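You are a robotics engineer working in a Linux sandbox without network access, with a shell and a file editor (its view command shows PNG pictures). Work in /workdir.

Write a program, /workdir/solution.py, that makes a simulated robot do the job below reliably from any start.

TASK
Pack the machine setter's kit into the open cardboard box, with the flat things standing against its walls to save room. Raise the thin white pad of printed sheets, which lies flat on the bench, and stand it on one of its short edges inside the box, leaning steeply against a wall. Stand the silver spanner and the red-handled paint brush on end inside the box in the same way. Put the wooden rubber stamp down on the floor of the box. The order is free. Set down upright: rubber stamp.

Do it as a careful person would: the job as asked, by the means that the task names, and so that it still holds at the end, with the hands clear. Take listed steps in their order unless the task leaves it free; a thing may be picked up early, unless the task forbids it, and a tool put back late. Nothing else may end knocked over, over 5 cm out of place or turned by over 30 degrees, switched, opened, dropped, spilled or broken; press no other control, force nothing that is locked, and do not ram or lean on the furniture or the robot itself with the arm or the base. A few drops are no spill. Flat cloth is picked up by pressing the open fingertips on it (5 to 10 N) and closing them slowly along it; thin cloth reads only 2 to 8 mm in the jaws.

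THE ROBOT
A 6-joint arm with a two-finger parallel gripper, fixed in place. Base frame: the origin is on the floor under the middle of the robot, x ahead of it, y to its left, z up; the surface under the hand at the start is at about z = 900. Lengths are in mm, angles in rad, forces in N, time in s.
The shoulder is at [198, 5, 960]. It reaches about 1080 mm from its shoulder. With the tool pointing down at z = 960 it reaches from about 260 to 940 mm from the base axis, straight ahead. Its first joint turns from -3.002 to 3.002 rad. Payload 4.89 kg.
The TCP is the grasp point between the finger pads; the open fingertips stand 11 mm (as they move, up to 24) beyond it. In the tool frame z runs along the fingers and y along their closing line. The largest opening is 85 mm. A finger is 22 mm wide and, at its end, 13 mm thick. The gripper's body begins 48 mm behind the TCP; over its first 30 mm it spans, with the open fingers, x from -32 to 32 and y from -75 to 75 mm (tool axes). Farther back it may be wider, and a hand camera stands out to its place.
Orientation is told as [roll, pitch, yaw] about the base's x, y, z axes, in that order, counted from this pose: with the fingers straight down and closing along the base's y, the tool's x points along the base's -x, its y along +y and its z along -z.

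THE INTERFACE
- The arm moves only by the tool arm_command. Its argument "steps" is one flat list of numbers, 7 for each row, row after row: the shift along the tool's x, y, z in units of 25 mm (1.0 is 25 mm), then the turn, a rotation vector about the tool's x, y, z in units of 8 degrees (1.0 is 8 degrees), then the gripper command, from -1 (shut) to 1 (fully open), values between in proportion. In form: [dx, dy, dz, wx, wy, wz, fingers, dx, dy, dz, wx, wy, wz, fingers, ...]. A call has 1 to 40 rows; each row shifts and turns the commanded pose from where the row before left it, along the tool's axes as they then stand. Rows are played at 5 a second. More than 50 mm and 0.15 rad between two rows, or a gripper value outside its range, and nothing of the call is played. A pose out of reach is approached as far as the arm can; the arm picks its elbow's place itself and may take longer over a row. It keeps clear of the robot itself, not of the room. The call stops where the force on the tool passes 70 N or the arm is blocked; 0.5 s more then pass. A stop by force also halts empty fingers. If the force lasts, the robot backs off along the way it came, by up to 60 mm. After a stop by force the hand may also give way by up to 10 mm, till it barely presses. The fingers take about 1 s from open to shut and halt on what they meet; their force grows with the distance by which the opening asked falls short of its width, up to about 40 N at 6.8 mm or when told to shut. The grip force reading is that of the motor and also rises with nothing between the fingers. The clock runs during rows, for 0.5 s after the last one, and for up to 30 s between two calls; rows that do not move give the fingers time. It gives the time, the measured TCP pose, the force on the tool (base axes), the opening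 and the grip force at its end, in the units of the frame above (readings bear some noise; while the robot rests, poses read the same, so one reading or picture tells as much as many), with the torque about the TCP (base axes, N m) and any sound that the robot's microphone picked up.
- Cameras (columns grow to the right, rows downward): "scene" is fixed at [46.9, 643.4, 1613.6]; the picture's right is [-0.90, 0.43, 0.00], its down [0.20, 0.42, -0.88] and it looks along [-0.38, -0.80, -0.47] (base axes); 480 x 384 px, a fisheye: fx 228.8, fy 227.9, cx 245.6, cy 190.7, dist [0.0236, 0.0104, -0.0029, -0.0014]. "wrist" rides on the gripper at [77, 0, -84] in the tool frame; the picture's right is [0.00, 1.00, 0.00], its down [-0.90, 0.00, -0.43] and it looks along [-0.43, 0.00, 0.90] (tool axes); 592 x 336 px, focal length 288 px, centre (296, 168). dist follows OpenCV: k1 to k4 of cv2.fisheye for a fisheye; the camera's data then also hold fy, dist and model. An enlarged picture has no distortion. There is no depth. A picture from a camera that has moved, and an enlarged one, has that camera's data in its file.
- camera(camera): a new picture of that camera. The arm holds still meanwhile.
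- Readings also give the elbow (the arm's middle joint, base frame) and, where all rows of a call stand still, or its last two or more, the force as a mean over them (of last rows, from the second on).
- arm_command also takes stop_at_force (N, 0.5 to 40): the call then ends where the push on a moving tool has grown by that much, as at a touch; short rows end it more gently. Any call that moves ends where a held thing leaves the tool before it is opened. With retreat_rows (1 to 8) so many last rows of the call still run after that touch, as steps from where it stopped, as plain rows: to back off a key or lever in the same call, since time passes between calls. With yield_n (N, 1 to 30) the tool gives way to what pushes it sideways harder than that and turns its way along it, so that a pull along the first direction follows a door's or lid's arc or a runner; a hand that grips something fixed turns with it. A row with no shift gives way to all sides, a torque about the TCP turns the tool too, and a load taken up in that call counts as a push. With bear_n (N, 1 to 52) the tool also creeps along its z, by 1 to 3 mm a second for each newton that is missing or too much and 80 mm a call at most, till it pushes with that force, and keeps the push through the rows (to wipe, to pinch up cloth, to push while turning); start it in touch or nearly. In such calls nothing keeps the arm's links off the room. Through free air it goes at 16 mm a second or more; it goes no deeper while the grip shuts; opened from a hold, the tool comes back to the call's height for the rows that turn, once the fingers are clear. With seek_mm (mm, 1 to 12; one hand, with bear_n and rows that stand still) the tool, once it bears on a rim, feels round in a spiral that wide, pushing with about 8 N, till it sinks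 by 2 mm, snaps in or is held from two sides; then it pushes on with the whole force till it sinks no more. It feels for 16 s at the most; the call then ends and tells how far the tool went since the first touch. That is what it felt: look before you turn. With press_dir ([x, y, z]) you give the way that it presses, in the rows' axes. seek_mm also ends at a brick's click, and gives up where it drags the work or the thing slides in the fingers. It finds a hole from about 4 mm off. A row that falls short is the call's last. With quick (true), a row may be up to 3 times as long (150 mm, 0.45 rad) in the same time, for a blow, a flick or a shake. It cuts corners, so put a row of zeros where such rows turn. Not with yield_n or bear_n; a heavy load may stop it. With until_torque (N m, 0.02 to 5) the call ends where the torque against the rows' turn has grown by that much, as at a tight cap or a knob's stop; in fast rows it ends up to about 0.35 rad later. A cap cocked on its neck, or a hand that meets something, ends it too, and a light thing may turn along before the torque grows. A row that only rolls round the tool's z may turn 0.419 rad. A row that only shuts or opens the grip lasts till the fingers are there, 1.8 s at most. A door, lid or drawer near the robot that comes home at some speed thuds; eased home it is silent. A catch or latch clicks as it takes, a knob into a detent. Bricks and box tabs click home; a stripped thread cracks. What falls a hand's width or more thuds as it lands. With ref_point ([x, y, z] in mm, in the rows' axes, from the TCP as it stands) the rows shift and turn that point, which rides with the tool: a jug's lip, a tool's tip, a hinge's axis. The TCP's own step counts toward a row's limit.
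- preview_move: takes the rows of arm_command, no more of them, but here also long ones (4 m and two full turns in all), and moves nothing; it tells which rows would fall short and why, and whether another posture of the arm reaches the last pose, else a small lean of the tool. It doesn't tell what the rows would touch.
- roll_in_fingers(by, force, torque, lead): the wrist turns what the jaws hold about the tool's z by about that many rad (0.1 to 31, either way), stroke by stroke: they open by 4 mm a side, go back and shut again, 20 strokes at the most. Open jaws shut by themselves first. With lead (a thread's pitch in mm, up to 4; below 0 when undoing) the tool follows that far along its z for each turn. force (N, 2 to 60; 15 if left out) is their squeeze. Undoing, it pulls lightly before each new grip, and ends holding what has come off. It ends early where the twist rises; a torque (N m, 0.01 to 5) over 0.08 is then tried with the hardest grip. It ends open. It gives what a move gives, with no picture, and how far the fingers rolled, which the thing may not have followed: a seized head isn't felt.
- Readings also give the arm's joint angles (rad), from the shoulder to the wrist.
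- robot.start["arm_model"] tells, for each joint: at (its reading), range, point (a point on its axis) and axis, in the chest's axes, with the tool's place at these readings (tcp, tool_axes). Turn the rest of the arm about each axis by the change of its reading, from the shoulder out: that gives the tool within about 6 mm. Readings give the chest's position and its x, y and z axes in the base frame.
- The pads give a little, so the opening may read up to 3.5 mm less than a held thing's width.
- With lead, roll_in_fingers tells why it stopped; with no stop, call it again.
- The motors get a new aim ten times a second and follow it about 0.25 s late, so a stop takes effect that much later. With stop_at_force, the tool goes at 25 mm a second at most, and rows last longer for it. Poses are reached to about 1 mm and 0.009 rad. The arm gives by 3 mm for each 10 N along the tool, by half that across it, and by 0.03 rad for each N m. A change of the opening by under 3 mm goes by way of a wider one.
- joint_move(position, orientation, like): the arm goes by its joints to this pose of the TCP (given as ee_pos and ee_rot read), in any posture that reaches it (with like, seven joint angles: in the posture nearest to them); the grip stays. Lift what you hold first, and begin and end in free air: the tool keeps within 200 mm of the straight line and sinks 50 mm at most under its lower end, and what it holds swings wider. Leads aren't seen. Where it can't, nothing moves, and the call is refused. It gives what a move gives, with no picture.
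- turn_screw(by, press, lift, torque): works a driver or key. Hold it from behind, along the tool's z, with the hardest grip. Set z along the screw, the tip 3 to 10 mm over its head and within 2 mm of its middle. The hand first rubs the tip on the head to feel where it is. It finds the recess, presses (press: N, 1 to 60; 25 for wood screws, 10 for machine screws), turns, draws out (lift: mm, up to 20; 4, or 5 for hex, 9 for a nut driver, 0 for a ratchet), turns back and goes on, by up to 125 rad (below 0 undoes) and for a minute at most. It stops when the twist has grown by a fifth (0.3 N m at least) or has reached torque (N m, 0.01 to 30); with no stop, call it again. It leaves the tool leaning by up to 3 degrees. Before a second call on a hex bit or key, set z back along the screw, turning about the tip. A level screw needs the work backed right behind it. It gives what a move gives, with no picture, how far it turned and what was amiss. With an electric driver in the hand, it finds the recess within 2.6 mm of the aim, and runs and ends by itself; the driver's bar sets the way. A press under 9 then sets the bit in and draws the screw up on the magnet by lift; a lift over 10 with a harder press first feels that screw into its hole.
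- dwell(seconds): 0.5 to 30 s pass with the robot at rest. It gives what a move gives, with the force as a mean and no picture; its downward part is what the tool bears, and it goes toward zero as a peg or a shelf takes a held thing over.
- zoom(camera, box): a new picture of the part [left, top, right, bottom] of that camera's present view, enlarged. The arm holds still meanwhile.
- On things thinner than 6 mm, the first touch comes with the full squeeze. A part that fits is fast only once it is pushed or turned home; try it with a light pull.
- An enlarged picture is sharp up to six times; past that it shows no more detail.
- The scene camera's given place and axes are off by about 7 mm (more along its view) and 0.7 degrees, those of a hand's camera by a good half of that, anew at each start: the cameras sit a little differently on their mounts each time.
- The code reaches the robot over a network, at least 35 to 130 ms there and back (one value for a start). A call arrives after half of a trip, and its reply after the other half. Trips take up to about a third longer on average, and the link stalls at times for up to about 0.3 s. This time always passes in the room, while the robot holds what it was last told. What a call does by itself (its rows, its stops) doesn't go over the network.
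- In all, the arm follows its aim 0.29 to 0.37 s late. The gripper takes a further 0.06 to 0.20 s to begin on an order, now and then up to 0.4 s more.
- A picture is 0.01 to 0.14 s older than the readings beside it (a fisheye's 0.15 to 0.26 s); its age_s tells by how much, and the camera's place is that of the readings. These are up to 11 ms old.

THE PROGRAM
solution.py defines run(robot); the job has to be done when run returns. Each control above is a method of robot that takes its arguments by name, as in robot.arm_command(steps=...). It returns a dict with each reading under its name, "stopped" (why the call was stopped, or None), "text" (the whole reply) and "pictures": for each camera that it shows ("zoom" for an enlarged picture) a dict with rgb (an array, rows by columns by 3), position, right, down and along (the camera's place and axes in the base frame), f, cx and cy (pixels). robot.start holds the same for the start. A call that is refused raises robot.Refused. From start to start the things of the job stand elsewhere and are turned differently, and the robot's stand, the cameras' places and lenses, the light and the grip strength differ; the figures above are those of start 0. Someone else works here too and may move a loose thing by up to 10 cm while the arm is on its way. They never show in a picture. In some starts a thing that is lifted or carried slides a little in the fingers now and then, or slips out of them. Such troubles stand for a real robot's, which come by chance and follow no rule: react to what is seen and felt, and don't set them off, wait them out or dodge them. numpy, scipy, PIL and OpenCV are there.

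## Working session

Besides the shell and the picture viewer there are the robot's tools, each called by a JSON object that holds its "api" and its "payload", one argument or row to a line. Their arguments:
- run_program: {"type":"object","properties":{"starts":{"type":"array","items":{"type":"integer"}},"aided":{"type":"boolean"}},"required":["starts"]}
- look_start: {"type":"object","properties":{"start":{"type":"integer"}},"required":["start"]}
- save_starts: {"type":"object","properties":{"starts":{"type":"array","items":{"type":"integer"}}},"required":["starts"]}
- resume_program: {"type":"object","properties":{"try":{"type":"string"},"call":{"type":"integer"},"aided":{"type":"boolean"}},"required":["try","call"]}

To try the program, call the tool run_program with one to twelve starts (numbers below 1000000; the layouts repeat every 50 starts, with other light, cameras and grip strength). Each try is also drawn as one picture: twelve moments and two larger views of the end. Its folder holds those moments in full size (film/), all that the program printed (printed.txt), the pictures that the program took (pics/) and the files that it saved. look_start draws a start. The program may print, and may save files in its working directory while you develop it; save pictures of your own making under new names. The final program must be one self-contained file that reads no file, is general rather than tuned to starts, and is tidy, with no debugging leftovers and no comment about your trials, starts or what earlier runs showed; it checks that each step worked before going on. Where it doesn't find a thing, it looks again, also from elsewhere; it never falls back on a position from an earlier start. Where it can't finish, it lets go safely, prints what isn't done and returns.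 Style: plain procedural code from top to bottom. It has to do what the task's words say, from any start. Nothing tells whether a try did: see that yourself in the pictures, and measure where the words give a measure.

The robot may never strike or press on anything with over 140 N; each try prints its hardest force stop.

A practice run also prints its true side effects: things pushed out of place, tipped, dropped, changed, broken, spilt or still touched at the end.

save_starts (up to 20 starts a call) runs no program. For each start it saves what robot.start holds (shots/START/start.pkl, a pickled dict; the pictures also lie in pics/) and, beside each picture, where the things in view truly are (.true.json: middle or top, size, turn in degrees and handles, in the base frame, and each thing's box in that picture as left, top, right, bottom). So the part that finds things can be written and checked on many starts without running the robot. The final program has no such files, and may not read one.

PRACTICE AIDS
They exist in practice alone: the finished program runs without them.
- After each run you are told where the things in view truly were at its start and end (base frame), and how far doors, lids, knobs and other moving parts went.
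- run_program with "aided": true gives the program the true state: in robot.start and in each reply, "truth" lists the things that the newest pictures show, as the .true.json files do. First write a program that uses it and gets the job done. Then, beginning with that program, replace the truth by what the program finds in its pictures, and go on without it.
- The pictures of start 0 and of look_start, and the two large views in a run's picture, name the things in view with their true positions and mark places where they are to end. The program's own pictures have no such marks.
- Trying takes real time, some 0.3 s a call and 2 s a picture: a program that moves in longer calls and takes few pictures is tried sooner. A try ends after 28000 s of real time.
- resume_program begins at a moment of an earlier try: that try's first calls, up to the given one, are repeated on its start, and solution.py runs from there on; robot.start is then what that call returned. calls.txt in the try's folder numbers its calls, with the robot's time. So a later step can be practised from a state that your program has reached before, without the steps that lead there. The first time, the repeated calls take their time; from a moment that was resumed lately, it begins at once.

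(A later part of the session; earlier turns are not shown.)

```bash
cd /workdir && ls src runs | head -80 && wc -l src/*.py && cat src/mk.sh && cat src/a_head.py
```

```text
runs:
002_start1
005_start1
006_start1
007_start13
008_start0
008_start17
008_start2
008_start22
008_start5
008_start9
009_start1
010_start1
011_start1
012_start12
012_start20
012_start23
012_start27
012_start43
012_start9
013_start0
013_start12
013_start17
013_start20
013_start23
013_start27
013_start28
013_start43
013_start5
013_start9
014_start0
014_start5
015_start10
015_start11
015_start2
015_start3
015_start4
015_start6
015_start7
015_start8

src:
a_head.py
b_pics.py
c_find.py
core.py
d_1know.py
d_2plan.py
d_3act.py
dv.py
lib.py
mk.sh
prep.py
t.py
t3.py
t4.py
t5.py
t6.py
t7.py
t8.py
v1.py
v2.py
v3.py
v4.py
x_dev.py
x_survey.py
   428 src/a_head.py
   222 src/b_pics.py
   222 src/c_find.py
  1474 src/core.py
   141 src/d_1know.py
   268 src/d_2plan.py
   193 src/d_3act.py
    39 src/dv.py
  1476 src/lib.py
    13 src/prep.py
    10 src/t.py
    16 src/t3.py
     6 src/t4.py
    17 src/t5.py
    19 src/t6.py
    21 src/t7.py
     7 src/t8.py
    20 src/v1.py
    10 src/v2.py
    18 src/v3.py
    13 src/v4.py
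    61 src/x_dev.py
    14 src/x_survey.py
  4708 total
cd /workdir/src && cat a_head.py b_pics.py c_find.py d_*.py > core.py && (cat core.py; echo; echo 'def log(*a): pass') > lib.py && cat core.py ${1:-x_dev.py} > ../solution.py && python -m py_compile ../solution.py
"""Pack the machine setter's kit into the open cardboard box.

The hand camera surveys the bench, calibrates itself and maps what stands about. The stamp is set on
the floor of the box. Spanner and brush are gripped at a slant, turned on end and leant on a wall.
The pad is too wide for the jaws, so it is slid over the bench's edge, pinched there and leant too.

Lengths are in mm and angles in rad. A pose is a 4 x 4 matrix in the base frame. A thing's frame has
its origin in its middle and x along its length; z points up while it rests as it does on the bench.
"""
from itertools import product
from types import SimpleNamespace

import cv2
import numpy as np
from scipy import fft, ndimage
from scipy.optimize import least_squares, minimize
from scipy.spatial import cKDTree
from scipy.spatial.transform import Rotation

EX, EY, EZ = np.eye(3)
DEG = np.pi / 180

# The robot.
TOOL_DOWN = np.diag([-1.0, 1.0, -1.0])
ARM_BASE = np.array([60.0, 0.0, 960.0])
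UPPER_ARM, FOREARM, SIDE_STEP, WRIST_LINK, HAND_LENGTH = 425.0, 392.0, 134.0, 100.0, 242.0
JOINT_LOW = np.array([-2.6, -0.6, 0.3, -1.05, 0.35, -3.02])
JOINT_HIGH = np.array([2.6, 1.85, 2.76, 4.65, 2.79, 3.02])
CAMERA_MOUNT = np.array([[0, -0.9027, -0.4303, 77], [1, 0, 0, 0], [0, -0.4303, 0.9027, -85], [0, 0, 0, 1]])
SHUT, OPEN = 0.0, 85.0

# The bench, the box and the kit.
BENCH_Z, FLOOR_Z, RIM_Z = 900.0, 906.0, 1100.0
BOX_HALF = np.array([130.5, 100.5])
RIM_HALF = BOX_HALF + 7
BOX_SKIRT = 28.0
BACK_DEPTH = 440.0
SIZE = {"stamp": (62, 32, 78), "spanner": (174, 30, 9), "brush": (220, 51, 17), "pad": (148, 105, 6)}
KNOB_Z, KNOB_RADIUS = 22.0, 17.0

# How things are held: the end that will stand on the floor, the place of the grip, and a cost.
HOLDS = {"spanner": ((1, -53, 0), (-1, 30, 10)), "brush": ((1, -72, 0), (-1, 35, 10))}
BALANCE = {"spanner": (0, -25, 25), "brush": (28, -70)}
HOVER = 70.0
LEAN = 14 * DEG
PRESS_GAP, PINCH_GAP, PINCH = 72.0, 44.0, 28 * DEG
PAD_GAP, PAD_FOOT, PAD_TILT = 15.0, 44.0, 20 * DEG

# Pictures are laid out on a plane in cells of this size, and each cell is rated for these traits.
CELL = 1.5
TRAITS = ("seen", "red", "warm", "dark", "vivid", "spine", "ink", "shade", "busy")

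FACE_Z = {"spanner": 4, "brush": 13, "pad": 6}
SURE = {"box": 0.4, "stamp": 0.6, "spanner": 0.5, "brush": 0.55, "pad": 0.55}

job = SimpleNamespace()


class Setback(Exception):
    """A step did not work; the thing in hand has to be looked for and tackled afresh."""


# ---------------------------------------------------------------- geometry

def unit(v):
    return v / np.linalg.norm(v, axis=-1, keepdims=True)


def heading(angle):
    return np.array([np.cos(angle), np.sin(angle), 0.0])


def wrap(angle):
    return (angle + np.pi) % (2 * np.pi) - np.pi


def turn(axis, angle):
    """Rotation matrices about a unit axis, for one angle or many."""
    k = np.cross(np.eye(3), axis)
    angle = np.asarray(angle, float)[..., None, None]
    return np.eye(3) + np.sin(angle) * k + (1 - np.cos(angle)) * (k @ k)


def pose(place, axes=np.eye(3)):
    place = np.asarray(place, float)
    T = np.zeros(np.broadcast_shapes(place.shape[:-1], axes.shape[:-2]) + (4, 4))
    T[..., :3, :3], T[..., :3, 3], T[..., 3, 3] = axes, place, 1
    return T


def flat_pose(x, y, z, yaw):
    return pose([x, y, z], turn(EZ, yaw))


def yaw_of(T):
    return np.arctan2(T[1, 0], T[0, 0])


def shifted(T, by):
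    return pose(by) @ T


def placed(T, points):
    """Points given in the frame T, told in the base frame."""
    return np.asarray(points, float) @ np.swapaxes(T[..., :3, :3], -1, -2) + T[..., None, :3, 3]


def within(T, points):
    """Points given in the base frame, told in the frame T."""
    return (np.asarray(points, float) - T[:3, 3]) @ T[:3, :3]


def tool_axes(z, y):
    z = unit(z)
    y = unit(y - z * (y @ z))
    return np.column_stack([np.cross(y, z), y, z])


def tool_at(point, local, axes):
    """The pose with these axes that puts its point `local` on `point`."""
    return pose(point - axes @ np.asarray(local, float), axes)


def line(stations, step=15.0, swing=0.08):
    """Poses along straight legs through the stations, the first one included."""
    poses = [stations[0][None]]
    for a, b in zip(stations, stations[1:]):
        shift = b[:3, 3] - a[:3, 3]
        spin = Rotation.from_matrix(a[:3, :3].T @ b[:3, :3]).as_rotvec()
        count = int(max(np.linalg.norm(shift) / step, np.linalg.norm(spin) / swing)) + 1
        t = np.linspace(0, 1, count + 1)[1:, None]
        poses.append(pose(a[:3, 3] + t * shift, a[:3, :3] @ Rotation.from_rotvec(t * spin).as_matrix()))
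    return np.concatenate(poses)


# ---------------------------------------------------------------- the arm and its room

def arm_frames(Q):
    """For rows of joint angles: the tool's poses, and the arm's corner points from shoulder to wrist."""
    base = turn(EZ, Q[:, 0])
    upper = base @ turn(EY, Q[:, 1])
    fore = base @ turn(EY, Q[:, 1] + Q[:, 2])
    wrist = base @ turn(EY, Q[:, 1] + Q[:, 2] - Q[:, 3])
    side = base[..., 1]
    shoulder = ARM_BASE + SIDE_STEP * side
    elbow = ARM_BASE + UPPER_ARM * upper[..., 2]
    cuff = elbow + FOREARM * fore[..., 2]
    centre = cuff + SIDE_STEP * side + WRIST_LINK * wrist[..., 0]
    axes = wrist @ turn(EX, np.pi / 2 - Q[:, 4]) @ TOOL_DOWN @ turn(EZ, Q[:, 5])
    corners = [shoulder, elbow + SIDE_STEP * side, elbow, cuff, cuff + SIDE_STEP * side, centre]
    return pose(centre + HAND_LENGTH * axes[..., 2], axes), np.stack(corners, 1)


def joints_for(poses):
    """Joint angles for rows of tool poses, elbow up; None if one of them is out of reach."""
    centre = poses[:, :3, 3] - HAND_LENGTH * poses[:, :3, 2] - ARM_BASE
    radius = np.hypot(centre[:, 0], centre[:, 1])
    if radius.min() < SIDE_STEP + 90:
        return None
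    q1 = np.arctan2(centre[:, 1], centre[:, 0]) - np.arcsin(SIDE_STEP / radius)
    axes = turn(EZ, -q1) @ poses[:, :3, :3]
    q5 = np.arccos(np.clip(axes[:, 1, 2], -1, 1))
    pitch = np.arctan2(-axes[:, 0, 2], -axes[:, 2, 2])
    out = np.sqrt(radius ** 2 - SIDE_STEP ** 2) - WRIST_LINK * np.cos(pitch)
    up = centre[:, 2] + WRIST_LINK * np.sin(pitch)
    bend = (out ** 2 + up ** 2 - UPPER_ARM ** 2 - FOREARM ** 2) / (2 * UPPER_ARM * FOREARM)
    if np.abs(bend).max() > 1:
        return None
    q3 = np.arccos(bend)
    q2 = np.arctan2(out, up) - np.arctan2(FOREARM * np.sin(q3), UPPER_ARM + FOREARM * bend)
    roll = TOOL_DOWN @ turn(EX, q5 - np.pi / 2) @ turn(EY, -pitch) @ axes
    q6 = np.unwrap(np.arctan2(roll[:, 1, 0], roll[:, 0, 0]))
    Q = np.column_stack([q1, q2, q3, q2 + q3 - pitch, q5, q6])
    return Q if np.all((Q > JOINT_LOW) & (Q < JOINT_HIGH)) else None


def tip_z(gap):
    """How far the fingertips stand beyond the TCP at this opening."""
    return np.sqrt(57.5 ** 2 - (gap / 2 - 5.5) ** 2) - 33.3


def finger_balls(gap):
    return np.array([(x, side * (gap / 2 + 6.5), tip_z(gap) - back, 7)
                     for x, side, back in product((-4.5, 4.5), (-1, 1), (7, 19, 32))])


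def hand_balls(gap):
    """Balls (x, y, z, radius) in the tool frame that fill the hand behind its fingers."""
    balls = [(0, 0, -110, 42), (0, 0, -140, 42), (0, 0, -180, 44), (0, 0, -220, 48), (0, 0, -255, 50),
             (82, 0, -97, 22), (55, 0, -115, 12)]
    for side in (-1, 1):
        balls += [(0, side * 63, z, 13) for z in (-44, -58, -72, -86)]
        balls += [(0, side * (gap / 2 + 20), tip_z(gap) - 50, 12), (0, side * 20, -80, 32),
                  (0, side * (gap / 2 + 5), tip_z(gap) - 54, 19)]
    return np.array(balls, float)


def half_width(name, x):
    """Half the width of the spanner or the brush at x along its length."""
    if name == "spanner":
        return np.interp(x, [-87, -84, -80, -76.5, -72, -66, 40, 59, 65, 73, 80, 87],
                         [0, 7, 10, 10.5, 9.5, 6.3, 6.3, 8, 12.5, 14.5, 13, 7])
    return np.interp(x, [-110, -105, -96, -82, -62, -38, -27, -8, 14, 52, 110],
                     [0, 7.5, 12, 14.3, 12.3, 9, 10.5, 18.5, 24, 24.5, 25.5])


def thing_balls(name):
    """Balls (x, y, z, radius) in a thing's own frame that fill it."""
    length, width, height = SIZE[name]
    if name == "stamp":
        base = [(x, y, -29, 10) for x in (-23, -8, 8, 23) for y in (-8, 8)]
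        return np.array(base + [(0, 0, -8, 10), (0, 0, 6, 11), (0, 0, KNOB_Z, KNOB_RADIUS)], float)
    radius = height / 2
    balls = []
    for x in np.linspace(radius - length / 2, length / 2 - radius, 13):
        half = max((width / 2 if name == "pad" else half_width(name, x)) - radius, 0)
        balls += [(x, y, 0, radius) for y in np.linspace(-half, half, int(half / 8) + 2)]
    return np.array(balls)


def moved_balls(T, balls):
    return np.column_stack([placed(T, balls[:, :3]), balls[:, 3]])


def outside(*overshoots):
    """Signed distance from a block, given how far a point lies beyond each of its faces."""
    overshoots = np.array(np.broadcast_arrays(*overshoots))
    return np.linalg.norm(np.maximum(overshoots, 0), axis=0) + np.minimum(overshoots.max(0), 0)


def from_bench(points):
    """Distance from the bench and from the handles on its front."""
    depth, z = within(job.bench, points)[..., 0], points[..., 2]
    return np.minimum(outside(-depth, z - BENCH_Z), outside(-depth - 30, z - BENCH_Z + 45))


def from_box(points):
    """Distance from the box's walls with their turned-down flaps."""
    beyond = np.abs(within(job.box, points)[..., :2]) - BOX_HALF
    skirt = np.interp(points[..., 2:], [RIM_Z - 100, RIM_Z], [BOX_SKIRT, 8])
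    return outside(-np.max(beyond, -1), outside(*np.moveaxis(beyond - skirt, -1, 0)), points[..., 2] - RIM_Z)


def from_others(points, but):
    """Distance from the mapped clutter, the unmapped back of the bench and the kit but one thing."""
    depth, along = np.moveaxis(within(job.bench, points)[..., :2], -1, 0)
    distance = BACK_DEPTH - depth
    for name, T in job.things.items():
        there = within(job.bench, T[:3, 3])
        nook = np.minimum(there[0] + 130 - depth, 220 - np.abs(along - there[1]))
        distance = np.maximum(distance, np.minimum(nook, 1250 - points[..., 2]))
    distance = np.minimum(distance, job.clutter.query(points, distance_upper_bound=110)[0])
    for name, T in job.things.items():
        if name != but:
            balls = moved_balls(T, thing_balls(name))
            gaps, nearest = cKDTree(balls[:, :3]).query(points)
            distance = np.minimum(distance, gaps - balls[nearest, 3])
    return distance


def room_at(Q, gap, name=None, grip=None, touching=False):
    """Least free space about the arm for each row of joint angles.

    name is the thing being worked on and grip its pose in the tool, if it moves with the hand.
    With touching, the fingers and that thing are meant to come close to the bench and the box.
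    """
    poses, corners = arm_frames(Q)
    spots = np.linspace(0, 1, 7)[:, None]
    links = [corners[:, i, None] * (1 - spots) + corners[:, i + 1, None] * spots for i in range(5)]
    hand, tips = hand_balls(gap), finger_balls(gap)
    if grip is not None:
        tips = np.vstack([tips, moved_balls(grip, thing_balls(name))])
    balls = np.vstack([tips, hand])
    points = np.concatenate([placed(poses, balls[:, :3])] + links, 1)
    radii = np.concatenate([balls[:, 3], np.repeat([54, 60, 44, 48, 45], len(spots))])
    fixed = np.minimum(from_bench(points), from_box(points))
    if touching:
        fixed[:, :len(tips)] = np.inf
    room = np.minimum(fixed, from_others(points, name)) - radii
    front = balls[:, 2] > -150
    own_arm = np.concatenate([links[0], links[2]], 1)
    apart = np.linalg.norm(points[:, :len(balls)][:, front, None] - own_arm[:, None], axis=-1).min(-1)
    return np.minimum(room.min(1), (apart - balls[front, 3] - 55).min(1))


def room_along(stations, gap, name=None, grip=None, touching=False):
    """Least free space on straight legs through the stations; minus infinity if out of reach."""
    Q = joints_for(line(stations))
    return -np.inf if Q is None else room_at(Q, gap, name, grip, touching).min()


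def best_plan(plans, least=3.0, enough=22.0):
    """Of (cost, legs, plan) the plan with the best balance of cost and room, or None.

    legs holds the arguments of room_along for each stretch that has to be free.
    """
    best, best_worth = None, -np.inf
    for cost, legs, plan in sorted(plans, key=lambda entry: entry[0]):
        if enough - cost <= best_worth:
            break
        room = enough
        for leg in legs:
            room = min(room, room_along(*leg))
            if room < least or room - cost <= best_worth:
                break
        else:
            best, best_worth = plan, room - cost
    return best


# ---------------------------------------------------------------- moving

def note(reply):
    axes = Rotation.from_euler("xyz", reply["ee_rot"]).as_matrix() @ TOOL_DOWN
    job.tool = pose(reply["ee_pos"], axes)
    job.joints = np.delete(np.array(reply["joint angles"], float), 2)
    job.width = reply["grip_width"]
    job.reply = reply


def play(poses, gaps=None, **options):
    """Send one row for each pose; returns why the arm stopped early, or None."""
    gaps = [job.gap] * len(poses) if gaps is None else gaps
    for first in range(0, len(poses), 40):
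        steps = []
        for T, job.gap in zip(poses[first:first + 40], gaps[first:first + 40]):
            change = np.linalg.inv(job.aim) @ T
            spin = Rotation.from_matrix(change[:3, :3]).as_rotvec()
            steps += [*(change[:3, 3] / 25), *(spin / (8 * DEG)), np.clip(2 * job.gap / OPEN - 1, -1, 1)]
            job.aim = T
        note(job.robot.arm_command(steps=[float(value) for value in steps], **options))
        if job.reply["stopped"] or "bear_n" in options:
            job.aim = job.tool
        if job.reply["stopped"]:
            return job.reply["stopped"]
    return None


def play_through(poses, **options):
    stopped = play(poses, **options)
    if job.held and not holding():
        raise Setback(f"the {job.held} slipped out of the fingers")
    if stopped:
        raise Setback(f"the arm was stopped: {stopped}")


def holding():
    return job.width > 0.5 * job.held_width


def go(*stations, step=25.0, **options):
    """Move straight through the stations, by `step` mm a row."""
    play_through(line([job.aim, *stations], step, min(0.12, step / 200))[1:], **options)


def set_gap(gap, pace=17.0):
    """Open or shut the fingers by `pace` mm a row."""
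    gaps = np.linspace(job.width, gap, int(abs(gap - job.width) / pace) + 2)[1:].tolist() + [gap] * 3
    play([job.aim] * len(gaps), gaps)


def feel_down(limit, force=2.5):
    """Creep down by up to `limit` mm; tells whether something was touched."""
    return play(line([job.aim, shifted(job.aim, -limit * EZ)], 1.0)[1:], stop_at_force=force) is not None


def joint_path(corners):
    """Joint angles along straight legs in joint space, close enough together to be rows."""
    path = [corners[0][None]]
    for a, b in zip(corners, corners[1:]):
        probe = arm_frames(np.linspace(a, b, 9))[0]
        shift = np.linalg.norm(np.diff(probe[:, :3, 3], axis=0), axis=1).max()
        spin = Rotation.from_matrix(np.swapaxes(probe[:-1, :3, :3], 1, 2) @ probe[1:, :3, :3]).magnitude().max()
        path.append(np.linspace(a, b, int(8 * max(shift / 32, spin / 0.12)) + 2)[1:])
    return np.concatenate(path)


def clear_path(path):
    """Whether the arm keeps its distance from everything along a path; it may be closer at the ends."""
    load = (job.width, job.held, job.grip if job.held else None)
    way = np.cumsum(np.linalg.norm(np.diff(path, axis=0, prepend=path[:1]), axis=1))
    first, last = room_at(path[[0, -1]], *load) - 2
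    margin = np.minimum(np.minimum(first + 40 * way, last + 40 * (way[-1] - way)), 22)
    return all(np.all(room_at(path[::every], *load) >= margin[::every]) for every in (5, 1))


def route_to(goal):
    """A free path in joint space to a tool pose, direct or by way of other postures; None if there is none."""
    start, end = job.joints, joints_for(goal[None])[0]
    dice = np.random.default_rng(0)
    routes = [[start, end]]
    for spread in np.linspace(0.1, 0.7, 400):
        shares = np.sort(dice.uniform(0, 1, (dice.integers(1, 3), 1)), 0)
        shares = np.clip(shares + dice.normal(0, spread / 2, (len(shares), 6)), 0, 1)
        ways = start + shares * (end - start) + dice.normal(0, spread, shares.shape) * [0.3, 0.6, 0.6, 0.8, 0.5, 0.3]
        routes.append([start, *np.clip(ways, JOINT_LOW, JOINT_HIGH), end])
    routes.sort(key=lambda route: np.linalg.norm(np.diff(route, axis=0), axis=1).sum())
    for route in routes:
        path = joint_path(route)
        if job.held:
            depth = within(job.bench, (arm_frames(path)[0] @ job.grip)[:, :3, 3])[:, 0]
            if depth.min() < min(depth[0], depth[-1], 70) - 10:
                continue
        if clear_path(path):
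            return path
    return None


def follow(path, goal):
    play_through(np.concatenate([line([job.aim, *arm_frames(path[1:])[0]], 45, 0.14)[1:], [goal]]))


def travel(goal):
    """Go to a tool pose through free air, rising first if there is no way from here."""
    for _ in range(4):
        path = route_to(goal)
        if path is not None:
            return follow(path, goal)
        higher = shifted(job.aim, 60 * EZ)
        if joints_for(higher[None]) is None:
            break
        go(higher)
    raise Setback("there is no free way for the arm")


def settle(goal):
    """Take out what the tool still lacks of a pose that it was sent to."""
    go(shifted(job.aim, np.clip(goal[:3, 3] - job.tool[:3, 3], -5, 5)))
```

```bash
cd /workdir && cat src/b_pics.py src/c_find.py
```

```text
# ---------------------------------------------------------------- pictures

def view_of(picture):
    """A picture of the hand camera with its pose as given and as calibrated."""
    given = pose(picture["position"], np.column_stack([picture["right"], picture["down"], picture["along"]]))
    lens = np.array([[picture["f"], 0, picture["cx"] - 0.5], [0, picture["f"], picture["cy"] - 0.5], [0, 0, 1]])
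    view = SimpleNamespace(rgb=np.asarray(picture["rgb"], np.uint8), lens=lens, given=given, tool=job.tool,
                           pose=given @ job.camera_fix)
    view.free = hand_free(view, job.width)
    return view


def snap():
    return view_of(job.robot.camera(camera="wrist")["pictures"]["wrist"])


def pixels(view, points):
    seen = within(view.pose, points) @ view.lens.T
    return seen[..., :2] / np.maximum(seen[..., 2:], 1e-3)


def rays(view, spots, camera=None):
    spots = np.concatenate([spots, np.ones_like(spots[..., :1])], -1)
    return unit(spots @ np.linalg.inv(view.lens).T @ (view.pose if camera is None else camera)[:3, :3].T)


def at_height(view, spots, z):
    way = rays(view, np.asarray(spots, float))
    return view.pose[:3, 3] + way * ((z - view.pose[2, 3]) / way[..., 2])[..., None]


def plane_map(view, plane):
    """The homography from (x, y) in the frame `plane` to pixels."""
    return view.lens @ (np.linalg.inv(view.pose) @ plane)[:3, [0, 1, 3]]


def sample(image, spots):
    """Values of an image at spots (x, y) given as rows or as a grid; zero outside it."""
    grid = np.asarray(spots, np.float32)
    values = cv2.remap(image, grid.reshape(-1, grid.shape[-2], 2), None, cv2.INTER_LINEAR)
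    return values.reshape(grid.shape[:-1] + image.shape[2:])


def blot(mask, view, points, value):
    """Fill the outline that a convex body has in the view."""
    points = points[within(view.pose, points)[:, 2] > 10]
    if len(points) > 2:
        hull = cv2.convexHull(pixels(view, points).astype(np.float32))
        cv2.fillConvexPoly(mask, np.round(hull * 8).astype(np.int32), value, cv2.LINE_8, 3)


def block(xs, ys, zs):
    return np.array(list(product(xs, ys, zs)), float)


def hand_free(view, gap):
    """Mask of the pixels that the hand does not hide."""
    free = np.ones(view.rgb.shape[:2], np.uint8)
    half, tip = gap / 2, tip_z(gap)
    slack = 2.0 if job.calibrated else 7.0
    parts = [((-11, 11), (half, half + 13), (tip - 42, tip)), ((-19, 19), (half - 2, half + 32), (tip - 66, tip - 41)),
             ((-11, 11), (52, 76), (-60, -32))]
    for side, (xs, ys, zs) in product((-1, 1), parts):
        corners = block(*(np.add(span, (-slack, slack)) for span in (xs, ys, zs))) * [1, side, 1]
        blot(free, view, placed(view.tool, corners), 0)
    return free


def blur(image, sigma):
    return cv2.GaussianBlur(image, (0, 0), sigma)


def log_colour(view):
    return np.log(view.rgb.astype(np.float32) + 20) - job.cast


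def camera_pose(place, target, top, drop=0.0):
    """The tool pose for a camera at `place` with its picture's top toward `top`, and the target
    seen `drop` rad above the picture's middle."""
    along = unit(target - place)
    right = unit(np.cross(along, top))
    axes = np.column_stack([right, np.cross(along, right), along]) @ turn(EX, -drop)
    return pose(place, axes) @ np.linalg.inv(CAMERA_MOUNT)


# ---------------------------------------------------------------- the survey

def sweep_to(spot, tilt):
    """Swing the camera high over a spot, looking `tilt` rad outward, and take a picture."""
    out = unit((spot - ARM_BASE) * [1, 1, 0])
    for z in np.arange(1430, 1300, -10):
        place = np.array([spot[0], spot[1], z])
        goal = camera_pose(place, place + out * np.tan(tilt) - EZ, turn(EZ, 12 * DEG) @ out)
        if joints_for(goal[None]) is not None:
            follow(joint_path([job.joints, joints_for(goal[None])[0]]), goal)
            return snap()
    return None


def edge_points(view):
    """Where the pale bench top meets the blue floor, on the plane of the top."""
    colour = blur(view.rgb.astype(np.float32), 0.8)
    blue = (colour[..., 2] - colour[..., 0]) / (colour[..., 2] + colour[..., 0] + 10)
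    floor = cv2.morphologyEx((blue > 0.27).astype(np.uint8), cv2.MORPH_OPEN, np.ones((5, 5)))
    shade = colour[..., 0]
    bright, dark = cv2.dilate(shade, np.ones((7, 7))), cv2.erode(shade, np.ones((7, 7)))
    pale = cv2.morphologyEx(((np.abs(blue) < 0.15) & (shade > 80)).astype(np.uint8), cv2.MORPH_OPEN, np.ones((7, 7)))
    near = (cv2.dilate(floor, np.ones((7, 7))) & cv2.dilate(pale, np.ones((7, 7))) & view.free) > 0
    level = np.where(near, shade - (bright + dark) / 2, np.nan)
    spots = []
    for step, a, b in (((1, 0), level[:, :-1], level[:, 1:]), ((0, 1), level[:-1], level[1:])):
        v, u = np.nonzero(a * b < 0)
        spots.append(np.column_stack([u, v]) + np.outer(a[v, u] / (a[v, u] - b[v, u]), step))
    return at_height(view, np.vstack(spots), BENCH_Z)


def find_bench(views):
    """Set the bench's frame: origin on its front edge, x into the bench, y along the edge."""
    points = np.vstack([edge_points(view) for view in views])[:, :2]
    most, bins = 0, np.arange(200, 650, 3)
    for angle in np.arange(-65, 65, 0.5) * DEG:
        counts = np.convolve(np.histogram(points @ heading(angle)[:2], bins)[0], [1, 2, 1], "same")
        if counts.max() > most:
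            most, edge = counts.max(), (angle, bins[counts.argmax()] + 1.5)
    if most < 150:
        return False
    for width in (6, 3, 2):
        on_edge = points[np.abs(points @ heading(edge[0])[:2] - edge[1]) < width]
        edge = least_squares(lambda e: on_edge @ heading(e[0])[:2] - e[1], edge, loss="soft_l1").x
    job.bench = pose(heading(edge[0]) * edge[1] + BENCH_Z * EZ, turn(EZ, edge[0]))
    job.bench_ends = np.percentile(on_edge @ job.bench[:2, 1], [0.5, 99.5])
    return True


def ray_miss(a, b, spots_a, spots_b, fix):
    """For matched spots of two views: by how many pixels their rays miss, and at what height."""
    camera_a, camera_b = a.given @ fix, b.given @ fix
    way_a, way_b = rays(a, spots_a, camera_a), rays(b, spots_b, camera_b)
    base, normal = camera_b[:3, 3] - camera_a[:3, 3], np.cross(way_a, way_b)
    sine = np.linalg.norm(normal, axis=1)
    far_a, far_b = ((np.cross(base, way) * normal).sum(1) / sine ** 2 for way in (way_b, way_a))
    return normal @ base / sine / np.hypot(far_a, far_b) * a.lens[0, 0], camera_a[2, 3] + far_a * way_a[:, 2]


def calibrate(views):
    """Find how the camera really sits on the hand, from features that several views share."""
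    sift = cv2.SIFT_create(1200, contrastThreshold=0.02, enable_precise_upscale=True)
    marks = [sift.detectAndCompute(cv2.cvtColor(view.rgb, cv2.COLOR_RGB2GRAY), view.free) for view in views]
    pairs = []
    for i, j in zip(*np.triu_indices(len(views), 1)):
        apart = np.linalg.norm(views[i].given[:3, 3] - views[j].given[:3, 3])
        if not 60 < apart < 600 or min(len(marks[i][0]), len(marks[j][0])) < 10:
            continue
        found = [m for m, n in cv2.BFMatcher().knnMatch(marks[i][1], marks[j][1], k=2) if m.distance < 0.8 * n.distance]
        if len(found) >= 5:
            spots_a = np.array([marks[i][0][m.queryIdx].pt for m in found])
            spots_b = np.array([marks[j][0][m.trainIdx].pt for m in found])
            miss, z = ray_miss(views[i], views[j], spots_a, spots_b, np.eye(4))
            sound = (np.abs(miss) < 8) & (z > 700) & (z < 1200)
            pairs.append((views[i], views[j], spots_a[sound], spots_b[sound]))

    def fix_of(x):
        return pose(x[:3], Rotation.from_rotvec(x[3:] * 0.002).as_matrix())

    def misses(x):
        return np.concatenate([ray_miss(*pair, fix_of(x))[0] for pair in pairs] + [0.08 * x])

    x = np.zeros(6)
    for scale in (2.0, 0.7, 0.3):
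        x = least_squares(misses, x, loss="cauchy", f_scale=scale).x
    job.camera_fix, job.calibrated = fix_of(x), True
    for view in views:
        view.pose = view.given @ job.camera_fix


def balance_white(views):
    """Find the camera's colour cast from the grey of the bench."""
    colours = np.vstack([np.log(view.rgb[::4, ::4].reshape(-1, 3) + 20.0) for view in views])
    tints = colours - colours.mean(1, keepdims=True)
    pale = (np.abs(tints).max(1) < 0.12) & (colours.min(1) > np.log(140)) & (colours.max(1) < np.log(255))
    job.cast = np.median(tints[pale], 0).astype(np.float32)


def surface_points(views, masks):
    """Points on the edges of whatever stands on the bench, by sweeping a plane through the views."""
    heights = np.arange(BENCH_Z - 16, BENCH_Z + 180, 8)
    details = []
    for view, mask in zip(views, masks):
        grey = log_colour(view).mean(2)
        detail = blur(grey, 0.9) - blur(grey, 2.5)
        details.append(detail / np.sqrt(cv2.blur(detail ** 2, (7, 7)) + 1e-5) * mask)
    clouds = []
    for view, detail in zip(views, details):
        others = np.argsort([np.linalg.norm(other.pose[:3, 3] - view.pose[:3, 3]) for other in views])[1:5]
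        v, u = np.nonzero(detail ** 2 > 0.7)
        v, u = v[(u + v) % 2 == 0], u[(u + v) % 2 == 0]
        scores = np.zeros((len(heights), len(others), len(u)), np.float32)
        for (k, z), (n, other) in product(enumerate(heights), enumerate(others)):
            warp = plane_map(views[other], pose(z * EZ)) @ np.linalg.inv(plane_map(view, pose(z * EZ)))
            seen = cv2.warpPerspective(details[other], warp, detail.shape[::-1], flags=cv2.WARP_INVERSE_MAP | 1)
            unlike = cv2.subtract(seen, detail)
            scores[k, n] = 1 - cv2.blur(cv2.multiply(unlike, unlike), (7, 7))[v, u]
        scores = np.sort(scores, 1)[:, -2:].mean(1)
        level, best = scores.argmax(0), scores.max(0)
        rival = np.where(np.abs(np.arange(len(heights))[:, None] - level) > 2, scores, -1).max(0)
        sure = (best > 0.62) & (best - rival > 0.2) & (level > 0)
        clouds.append(at_height(view, np.column_stack([u, v])[sure], heights[level[sure]]))
    points = np.vstack(clouds)
    votes = sum((cKDTree(cloud).query(points, distance_upper_bound=7)[0] < 7).astype(int) for cloud in clouds)
    return points[votes >= 2]


def survey_views(shift=0.0):
    """Pictures from a zigzag above the bench, from its left end to its right."""
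    views = []
    for count, along in enumerate(np.arange(680, -640, -90) + shift):
        spot = placed(job.bench, [[240 if count % 2 else 130, along, 0]])[0] - ARM_BASE
        spot *= min(1, (790 if count % 2 else 700) / np.hypot(*spot[:2]))
        views.append(sweep_to(spot + ARM_BASE, (4 if count % 2 else -7) * DEG))
    return [view for view in views if view]


# ---------------------------------------------------------------- finding things

def ramp(value, low, high):
    return np.clip((value - low) / (high - low), 0, 1)


def warmth(colour):
    """How much each pixel has the hue of wood or cardboard."""
    red, green, blue = np.moveaxis(colour, -1, 0)
    return ramp(red - blue, 0.17, 0.31) * ramp(red - blue, 0.85, 0.72) * ramp(red - green, 0.48, 0.38)


def traits_of(colour, level):
    """Maps of the TRAITS, and two of edge direction, for a picture laid out in cells."""
    red, green, blue = np.moveaxis(colour, -1, 0)
    grey = colour.mean(2)
    dx, dy = (cv2.Sobel(grey, cv2.CV_32F, *order, scale=1 / 8) for order in ((1, 0), (0, 1)))
    power = blur(dx * dx + dy * dy, 1.0)
    tint = blur(blue - (red + green) / 2, 0.8)
    return np.array([
        np.ones_like(grey),
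        ramp(red - green, 0.45, 0.75),
        warmth(colour),
        ramp(level - grey, 0.7, 1.1),
        ramp(np.abs(red - blue), 0.25, 0.45),
        ramp(cv2.morphologyEx(tint, cv2.MORPH_TOPHAT, np.ones((9, 9))), 0.03, 0.2),
        ramp(blur(cv2.morphologyEx(grey, cv2.MORPH_BLACKHAT, np.ones((7, 7))), 1.5), 0.015, 0.08),
        ramp(cv2.morphologyEx(blur(grey, 1.0), cv2.MORPH_BLACKHAT, np.ones((21, 21))), 0.05, 0.5),
        power / (power + 0.025 ** 2),
        blur(dx * dx - dy * dy, 1.0) / (power + 0.025 ** 2),
        blur(2 * dx * dy, 1.0) / (power + 0.025 ** 2)])


def trait_maps(views, plane, half, masks):
    """The traits on a patch of a plane, blended over the views; the last 12 are edges by direction."""
    x, y = np.meshgrid(*(np.arange(-reach, reach + CELL, CELL, np.float32) for reach in half))
    points = placed(plane, np.dstack([x, y, 0 * x]))
    sums = np.zeros((len(TRAITS) + 2,) + x.shape, np.float32)
    for view, mask in zip(views, masks):
        spots = pixels(view, points).astype(np.float32)
        seen = cv2.erode(sample(mask, spots), np.ones((5, 5))) > 0
        if seen.any():
            rows, columns = np.nonzero(seen)
            part = np.s_[max(rows.min() - 8, 0):rows.max() + 8, max(columns.min() - 8, 0):columns.max() + 8]
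            far = np.linalg.norm(points[part] - view.pose[:3, 3], axis=-1)
            colour = blur(log_colour(view), max(0.5, 0.4 * CELL * view.lens[0, 0] / far[seen[part]].min()))
            laid_out = cv2.remap(colour, spots[part], None, cv2.INTER_LINEAR, borderMode=cv2.BORDER_REPLICATE)
            traits = traits_of(laid_out, np.percentile(colour[view.free > 0].mean(1), 80))
            sums[:, part[0], part[1]] += traits * (seen[part] * (1000 / far) ** 4).astype(np.float32)
    maps = sums / np.maximum(sums[0], 1e-6)
    edges = [maps[-2] * np.cos(angle) + maps[-1] * np.sin(angle) for angle in np.arange(12) * np.pi / 6]
    return np.concatenate([maps[:-2], edges]).astype(np.float32)


def outline(name, grown=0.0):
    """Points (x, y, direction of the normal) round a thing as seen from above."""
    if name in ("spanner", "brush"):
        x = np.linspace(-0.5, 0.5, 60) * SIZE[name][0]
        side = np.column_stack([x, half_width(name, x)])
        corners = np.vstack([side * [1, -1], side[::-1]])
    else:
        half = RIM_HALF if name == "box" else np.array(SIZE[name][:2]) / 2
        corners = np.array([(-1, -1), (1, -1), (1, 1), (-1, 1)]) * half
    corners = np.vstack([corners, corners[0]])
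    legs = np.diff(corners, axis=0)
    way = np.concatenate([[0], np.cumsum(np.linalg.norm(legs, axis=1))])
    stops = (np.arange(48) + 0.5) * way[-1] / 48
    leg = unit(legs[np.searchsorted(way, stops) - 1])
    normal = np.column_stack([leg[:, 1], -leg[:, 0]])
    points = np.column_stack([np.interp(stops, way, values) for values in corners.T]) + grown * normal
    return np.column_stack([points, np.arctan2(normal[:, 1], normal[:, 0])])


def looks_of(name):
    """What a thing looks like from above: rows of x, y, direction, trait and weight."""
    def patch(xs, ys):
        return block(xs, ys, [0])

    rim = outline(name)
    if name == "box":
        cues = [("warm", 0.7, outline(name, -3)), ("warm", -0.7, outline(name, 3)), ("warm", 0.3, outline(name, -15)),
                ("warm", -0.3, outline(name, 15))]
    elif name == "spanner":
        body = patch(range(-60, 61, 10), [0])
        ends = patch([-106, -99, 101, 108], [-5, 0, 5])
        cues = [("edge", 0.5, rim), ("shade", 0.2, body), ("shade", 0.2, patch([-78, -75], [-1.5, 1.5])),
                ("busy", 0.1, patch([64, 72, 80], [-11, 11])), ("busy", -0.5, outline(name, 13)), ("shade", -0.4, ends),
                ("vivid", -0.5, body), ("dark", -0.2, body)]
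    elif name == "brush":
        cues = [("edge", 0.3, rim), ("red", 0.4, outline(name, -6)[rim[:, 0] < 9]), ("red", -0.3, outline(name, 6)),
                ("dark", 0.3, patch([59, 82, 104], [-19, 0, 19])), ("dark", -0.3, outline(name, 6)),
                ("red", -0.1, patch([21, 46], [-15, 0, 15])), ("dark", -0.1, patch([21, 46], [-15, 0, 15]))]
    else:
        text = np.vstack([patch([-58, -46, 14, 26], range(-40, 21, 12)), patch(range(-60, 61, 12), [36])])
        blank = np.vstack([patch([-12, -2, 62], range(-40, 21, 12)), patch([48], [-40, -28, 8, 20])])
        cues = [("edge", 0.45, rim), ("spine", 0.2, patch(range(-66, 67, 12), [51])), ("ink", 0.35, text),
                ("ink", -0.35, blank), ("vivid", -0.5, text), ("dark", -0.5, text)]
    return np.vstack([np.column_stack([spots, np.tile([(*TRAITS, "edge").index(trait), weight / len(spots)], (len(spots), 1))])
                      for trait, weight, spots in cues])


def probes_at(looks, yaw):
    """Cell offsets and map numbers of a thing's probes when it is turned by yaw."""
    direction = np.round((looks[:, 2] + yaw) * 12 / np.pi) % 12
    layers = looks[:, 3] + np.where(looks[:, 3] == len(TRAITS), direction, 0)
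    return looks[:, :2] @ turn(EZ, yaw)[:2, :2].T / CELL, layers.astype(int)


def match(name, views, plane, half, masks=None, count=1):
    """The best places for a thing with its top in the plane and its middle within `half` of the origin.

    Each is (likeness of what is seen, share that is seen, pose).
    """
    looks = looks_of(name)
    border = int(np.linalg.norm(looks[:, :2], axis=1).max() / (2 * CELL)) + 2
    half = (np.ceil(np.array(half) / (2 * CELL)) + border) * 2 * CELL
    maps = trait_maps(views, plane, half, masks or [view.free for view in views])
    coarse = np.array([cv2.pyrDown(layer) for layer in maps])
    height, width = np.array(coarse.shape[1:]) - 2 * border
    best, best_yaw = np.full((height, width), -1, np.float32), np.zeros((height, width))
    for yaw in np.arange(0, 180 if name == "box" else 360, 4) * DEG:
        offsets, layers = probes_at(looks, yaw)
        score = np.zeros_like(best)
        for (u, v), layer, weight in zip(np.round(offsets / 2).astype(int) + border, layers, looks[:, 4]):
            cv2.scaleAdd(coarse[layer, v:v + height, u:u + width], weight, score, score)
        best_yaw[score > best] = yaw
        best = np.maximum(best, score)

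    def probe(x, layers):
        spots = probes_at(looks, x[2] / 60)[0] + (x[:2] + half) / CELL
        return ndimage.map_coordinates(maps, [layers, spots[:, 1], spots[:, 0]], order=1)

    found = []
    for _ in range(count + 2):
        v, u = np.unravel_index(best.argmax(), best.shape)
        x = np.array([*((np.array([u, v]) + border) * 2 * CELL - half), 60 * best_yaw[v, u]])
        layers = probes_at(looks, best_yaw[v, u])[1]
        fit = climb(lambda x: probe(x, layers) @ looks[:, 4], x, 2.0)
        share = probe(fit, 0 * layers) @ np.maximum(looks[:, 4], 0)
        score = probe(fit, layers) @ looks[:, 4]
        found.append((score / max(share, 0.6), share, plane @ flat_pose(*fit[:2], 0, fit[2] / 60)))
        cv2.circle(best, (int(u), int(v)), 8, -1, -1)
    return sorted(found, key=lambda entry: -entry[0])[:count]


def climb(worth, start, step):
    """The nearest summit of a function."""
    simplex = start + np.vstack([0 * start, step * np.eye(len(start))])
    options = dict(initial_simplex=simplex, xatol=0.05, fatol=1e-4)
    return minimize(lambda x: -worth(x), start, method="Nelder-Mead", options=options).x


STAMP_RESTS = [pose(39 * EZ), pose(16.5 * EZ, turn(EX, 89 * DEG)), pose(24 * EZ, turn(EY, 103 * DEG))]


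def stamp_shape(view, T):
    """Mask of the pixels that the stamp would fill."""
    ring = np.array([heading(angle) for angle in np.arange(8) * np.pi / 4])
    knob = [ring * KNOB_RADIUS * np.cos(lift) + (KNOB_Z + KNOB_RADIUS * np.sin(lift)) * EZ
            for lift in np.array([-0.6, 0, 0.6, 1.2])]
    shape = np.zeros(view.free.shape, np.uint8)
    for part in (block((-31, 31), (-16, 16), (-36, -17)), np.vstack([7 * ring - 17 * EZ, 10 * ring + 10 * EZ]), np.vstack(knob)):
        blot(shape, view, placed(T, part), 1)
    return shape


def stamp_likeness(cuts, T):
    """How much more wood the views show within the stamp's outline than just round it."""
    sums = np.zeros(4)
    for cut in cuts:
        shape = stamp_shape(cut, T)
        ring = cv2.dilate(shape, np.ones((7, 7))) - shape
        sums += [np.vdot(area, values) for area in (shape, ring) for values in (cut.wood, cut.free)]
    return sums[0] / max(sums[1], 350 * len(cuts)) - sums[2] / max(sums[3], 1)


def cut_out(view, wood, mask, point):
    """The surroundings of a point in a view, at a fixed scale."""
    scale = np.linalg.norm(point - view.pose[:3, 3]) / view.lens[0, 0] / CELL
    warp = np.diag([scale, scale, 1])
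    warp[:2, 2] = 55 - scale * pixels(view, point)
    wood, free = (cv2.warpAffine(np.float32(image), warp[:2], (110, 110)) for image in (wood * mask, mask))
    return SimpleNamespace(pose=view.pose, lens=warp @ view.lens, wood=wood, free=free)


def match_stamp(views, masks, woods, ground, allowed, rests):
    """The likeliest (likeness, pose) of the stamp on the level `ground`, at a place that is allowed."""
    seeds = []
    for view, mask, wood in zip(views, masks, woods):
        blobs = cv2.morphologyEx(np.uint8(wood > 0.5) * mask, cv2.MORPH_OPEN, np.ones((3, 3)))
        _, _, stats, middles = cv2.connectedComponentsWithStats(blobs)
        for area, point in zip(stats[1:, 4], at_height(view, middles[1:], ground + 30)):
            area *= (within(view.pose, point)[2] / view.lens[0, 0]) ** 2
            if 900 < area < 7000 and allowed(point) and all(np.linalg.norm(point - seed) > 15 for seed in seeds):
                seeds.append(point)
    found = [(0.0, None)]
    for seed in seeds:
        order = np.argsort([np.linalg.norm(view.pose[:3, 3] - seed) for view in views])
        cuts = [cut_out(views[k], woods[k], masks[k], seed) for k in order]
        cuts = [cut for cut in cuts if cut.free[40:70, 40:70].mean() > 0.4][:4]
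        trials = [(stamp_likeness(cuts, flat_pose(*seed[:2], ground, yaw) @ rest), yaw, rest)
                  for rest in rests for yaw in np.arange(12) * np.pi / 6]
        for likeness, yaw, rest in sorted(trials, key=lambda trial: -trial[0])[:4]:
            if likeness > 0.25:
                def stand(x):
                    return flat_pose(x[0], x[1], ground, x[2] / 25) @ rest
                T = stand(climb(lambda x: stamp_likeness(cuts, stand(x)), np.array([*seed[:2], 25 * yaw]), 5.0))
                found.append((stamp_likeness(cuts, T), T))
    job.dbg = found
    return max(found, key=lambda entry: entry[0])


def beside_box(view):
    """Mask of the pixels that neither the hand nor the box hides."""
    across = np.linspace(-1, 1, 9)
    walls = block(*np.outer(RIM_HALF + 3, across), np.linspace(0, RIM_Z - BENCH_Z, 6))
    flaps = block(*np.outer(BOX_HALF + BOX_SKIRT, across), [95])
    mask = view.free.copy()
    blot(mask, view, placed(job.box, np.vstack([walls, flaps])), 0)
    return mask
```

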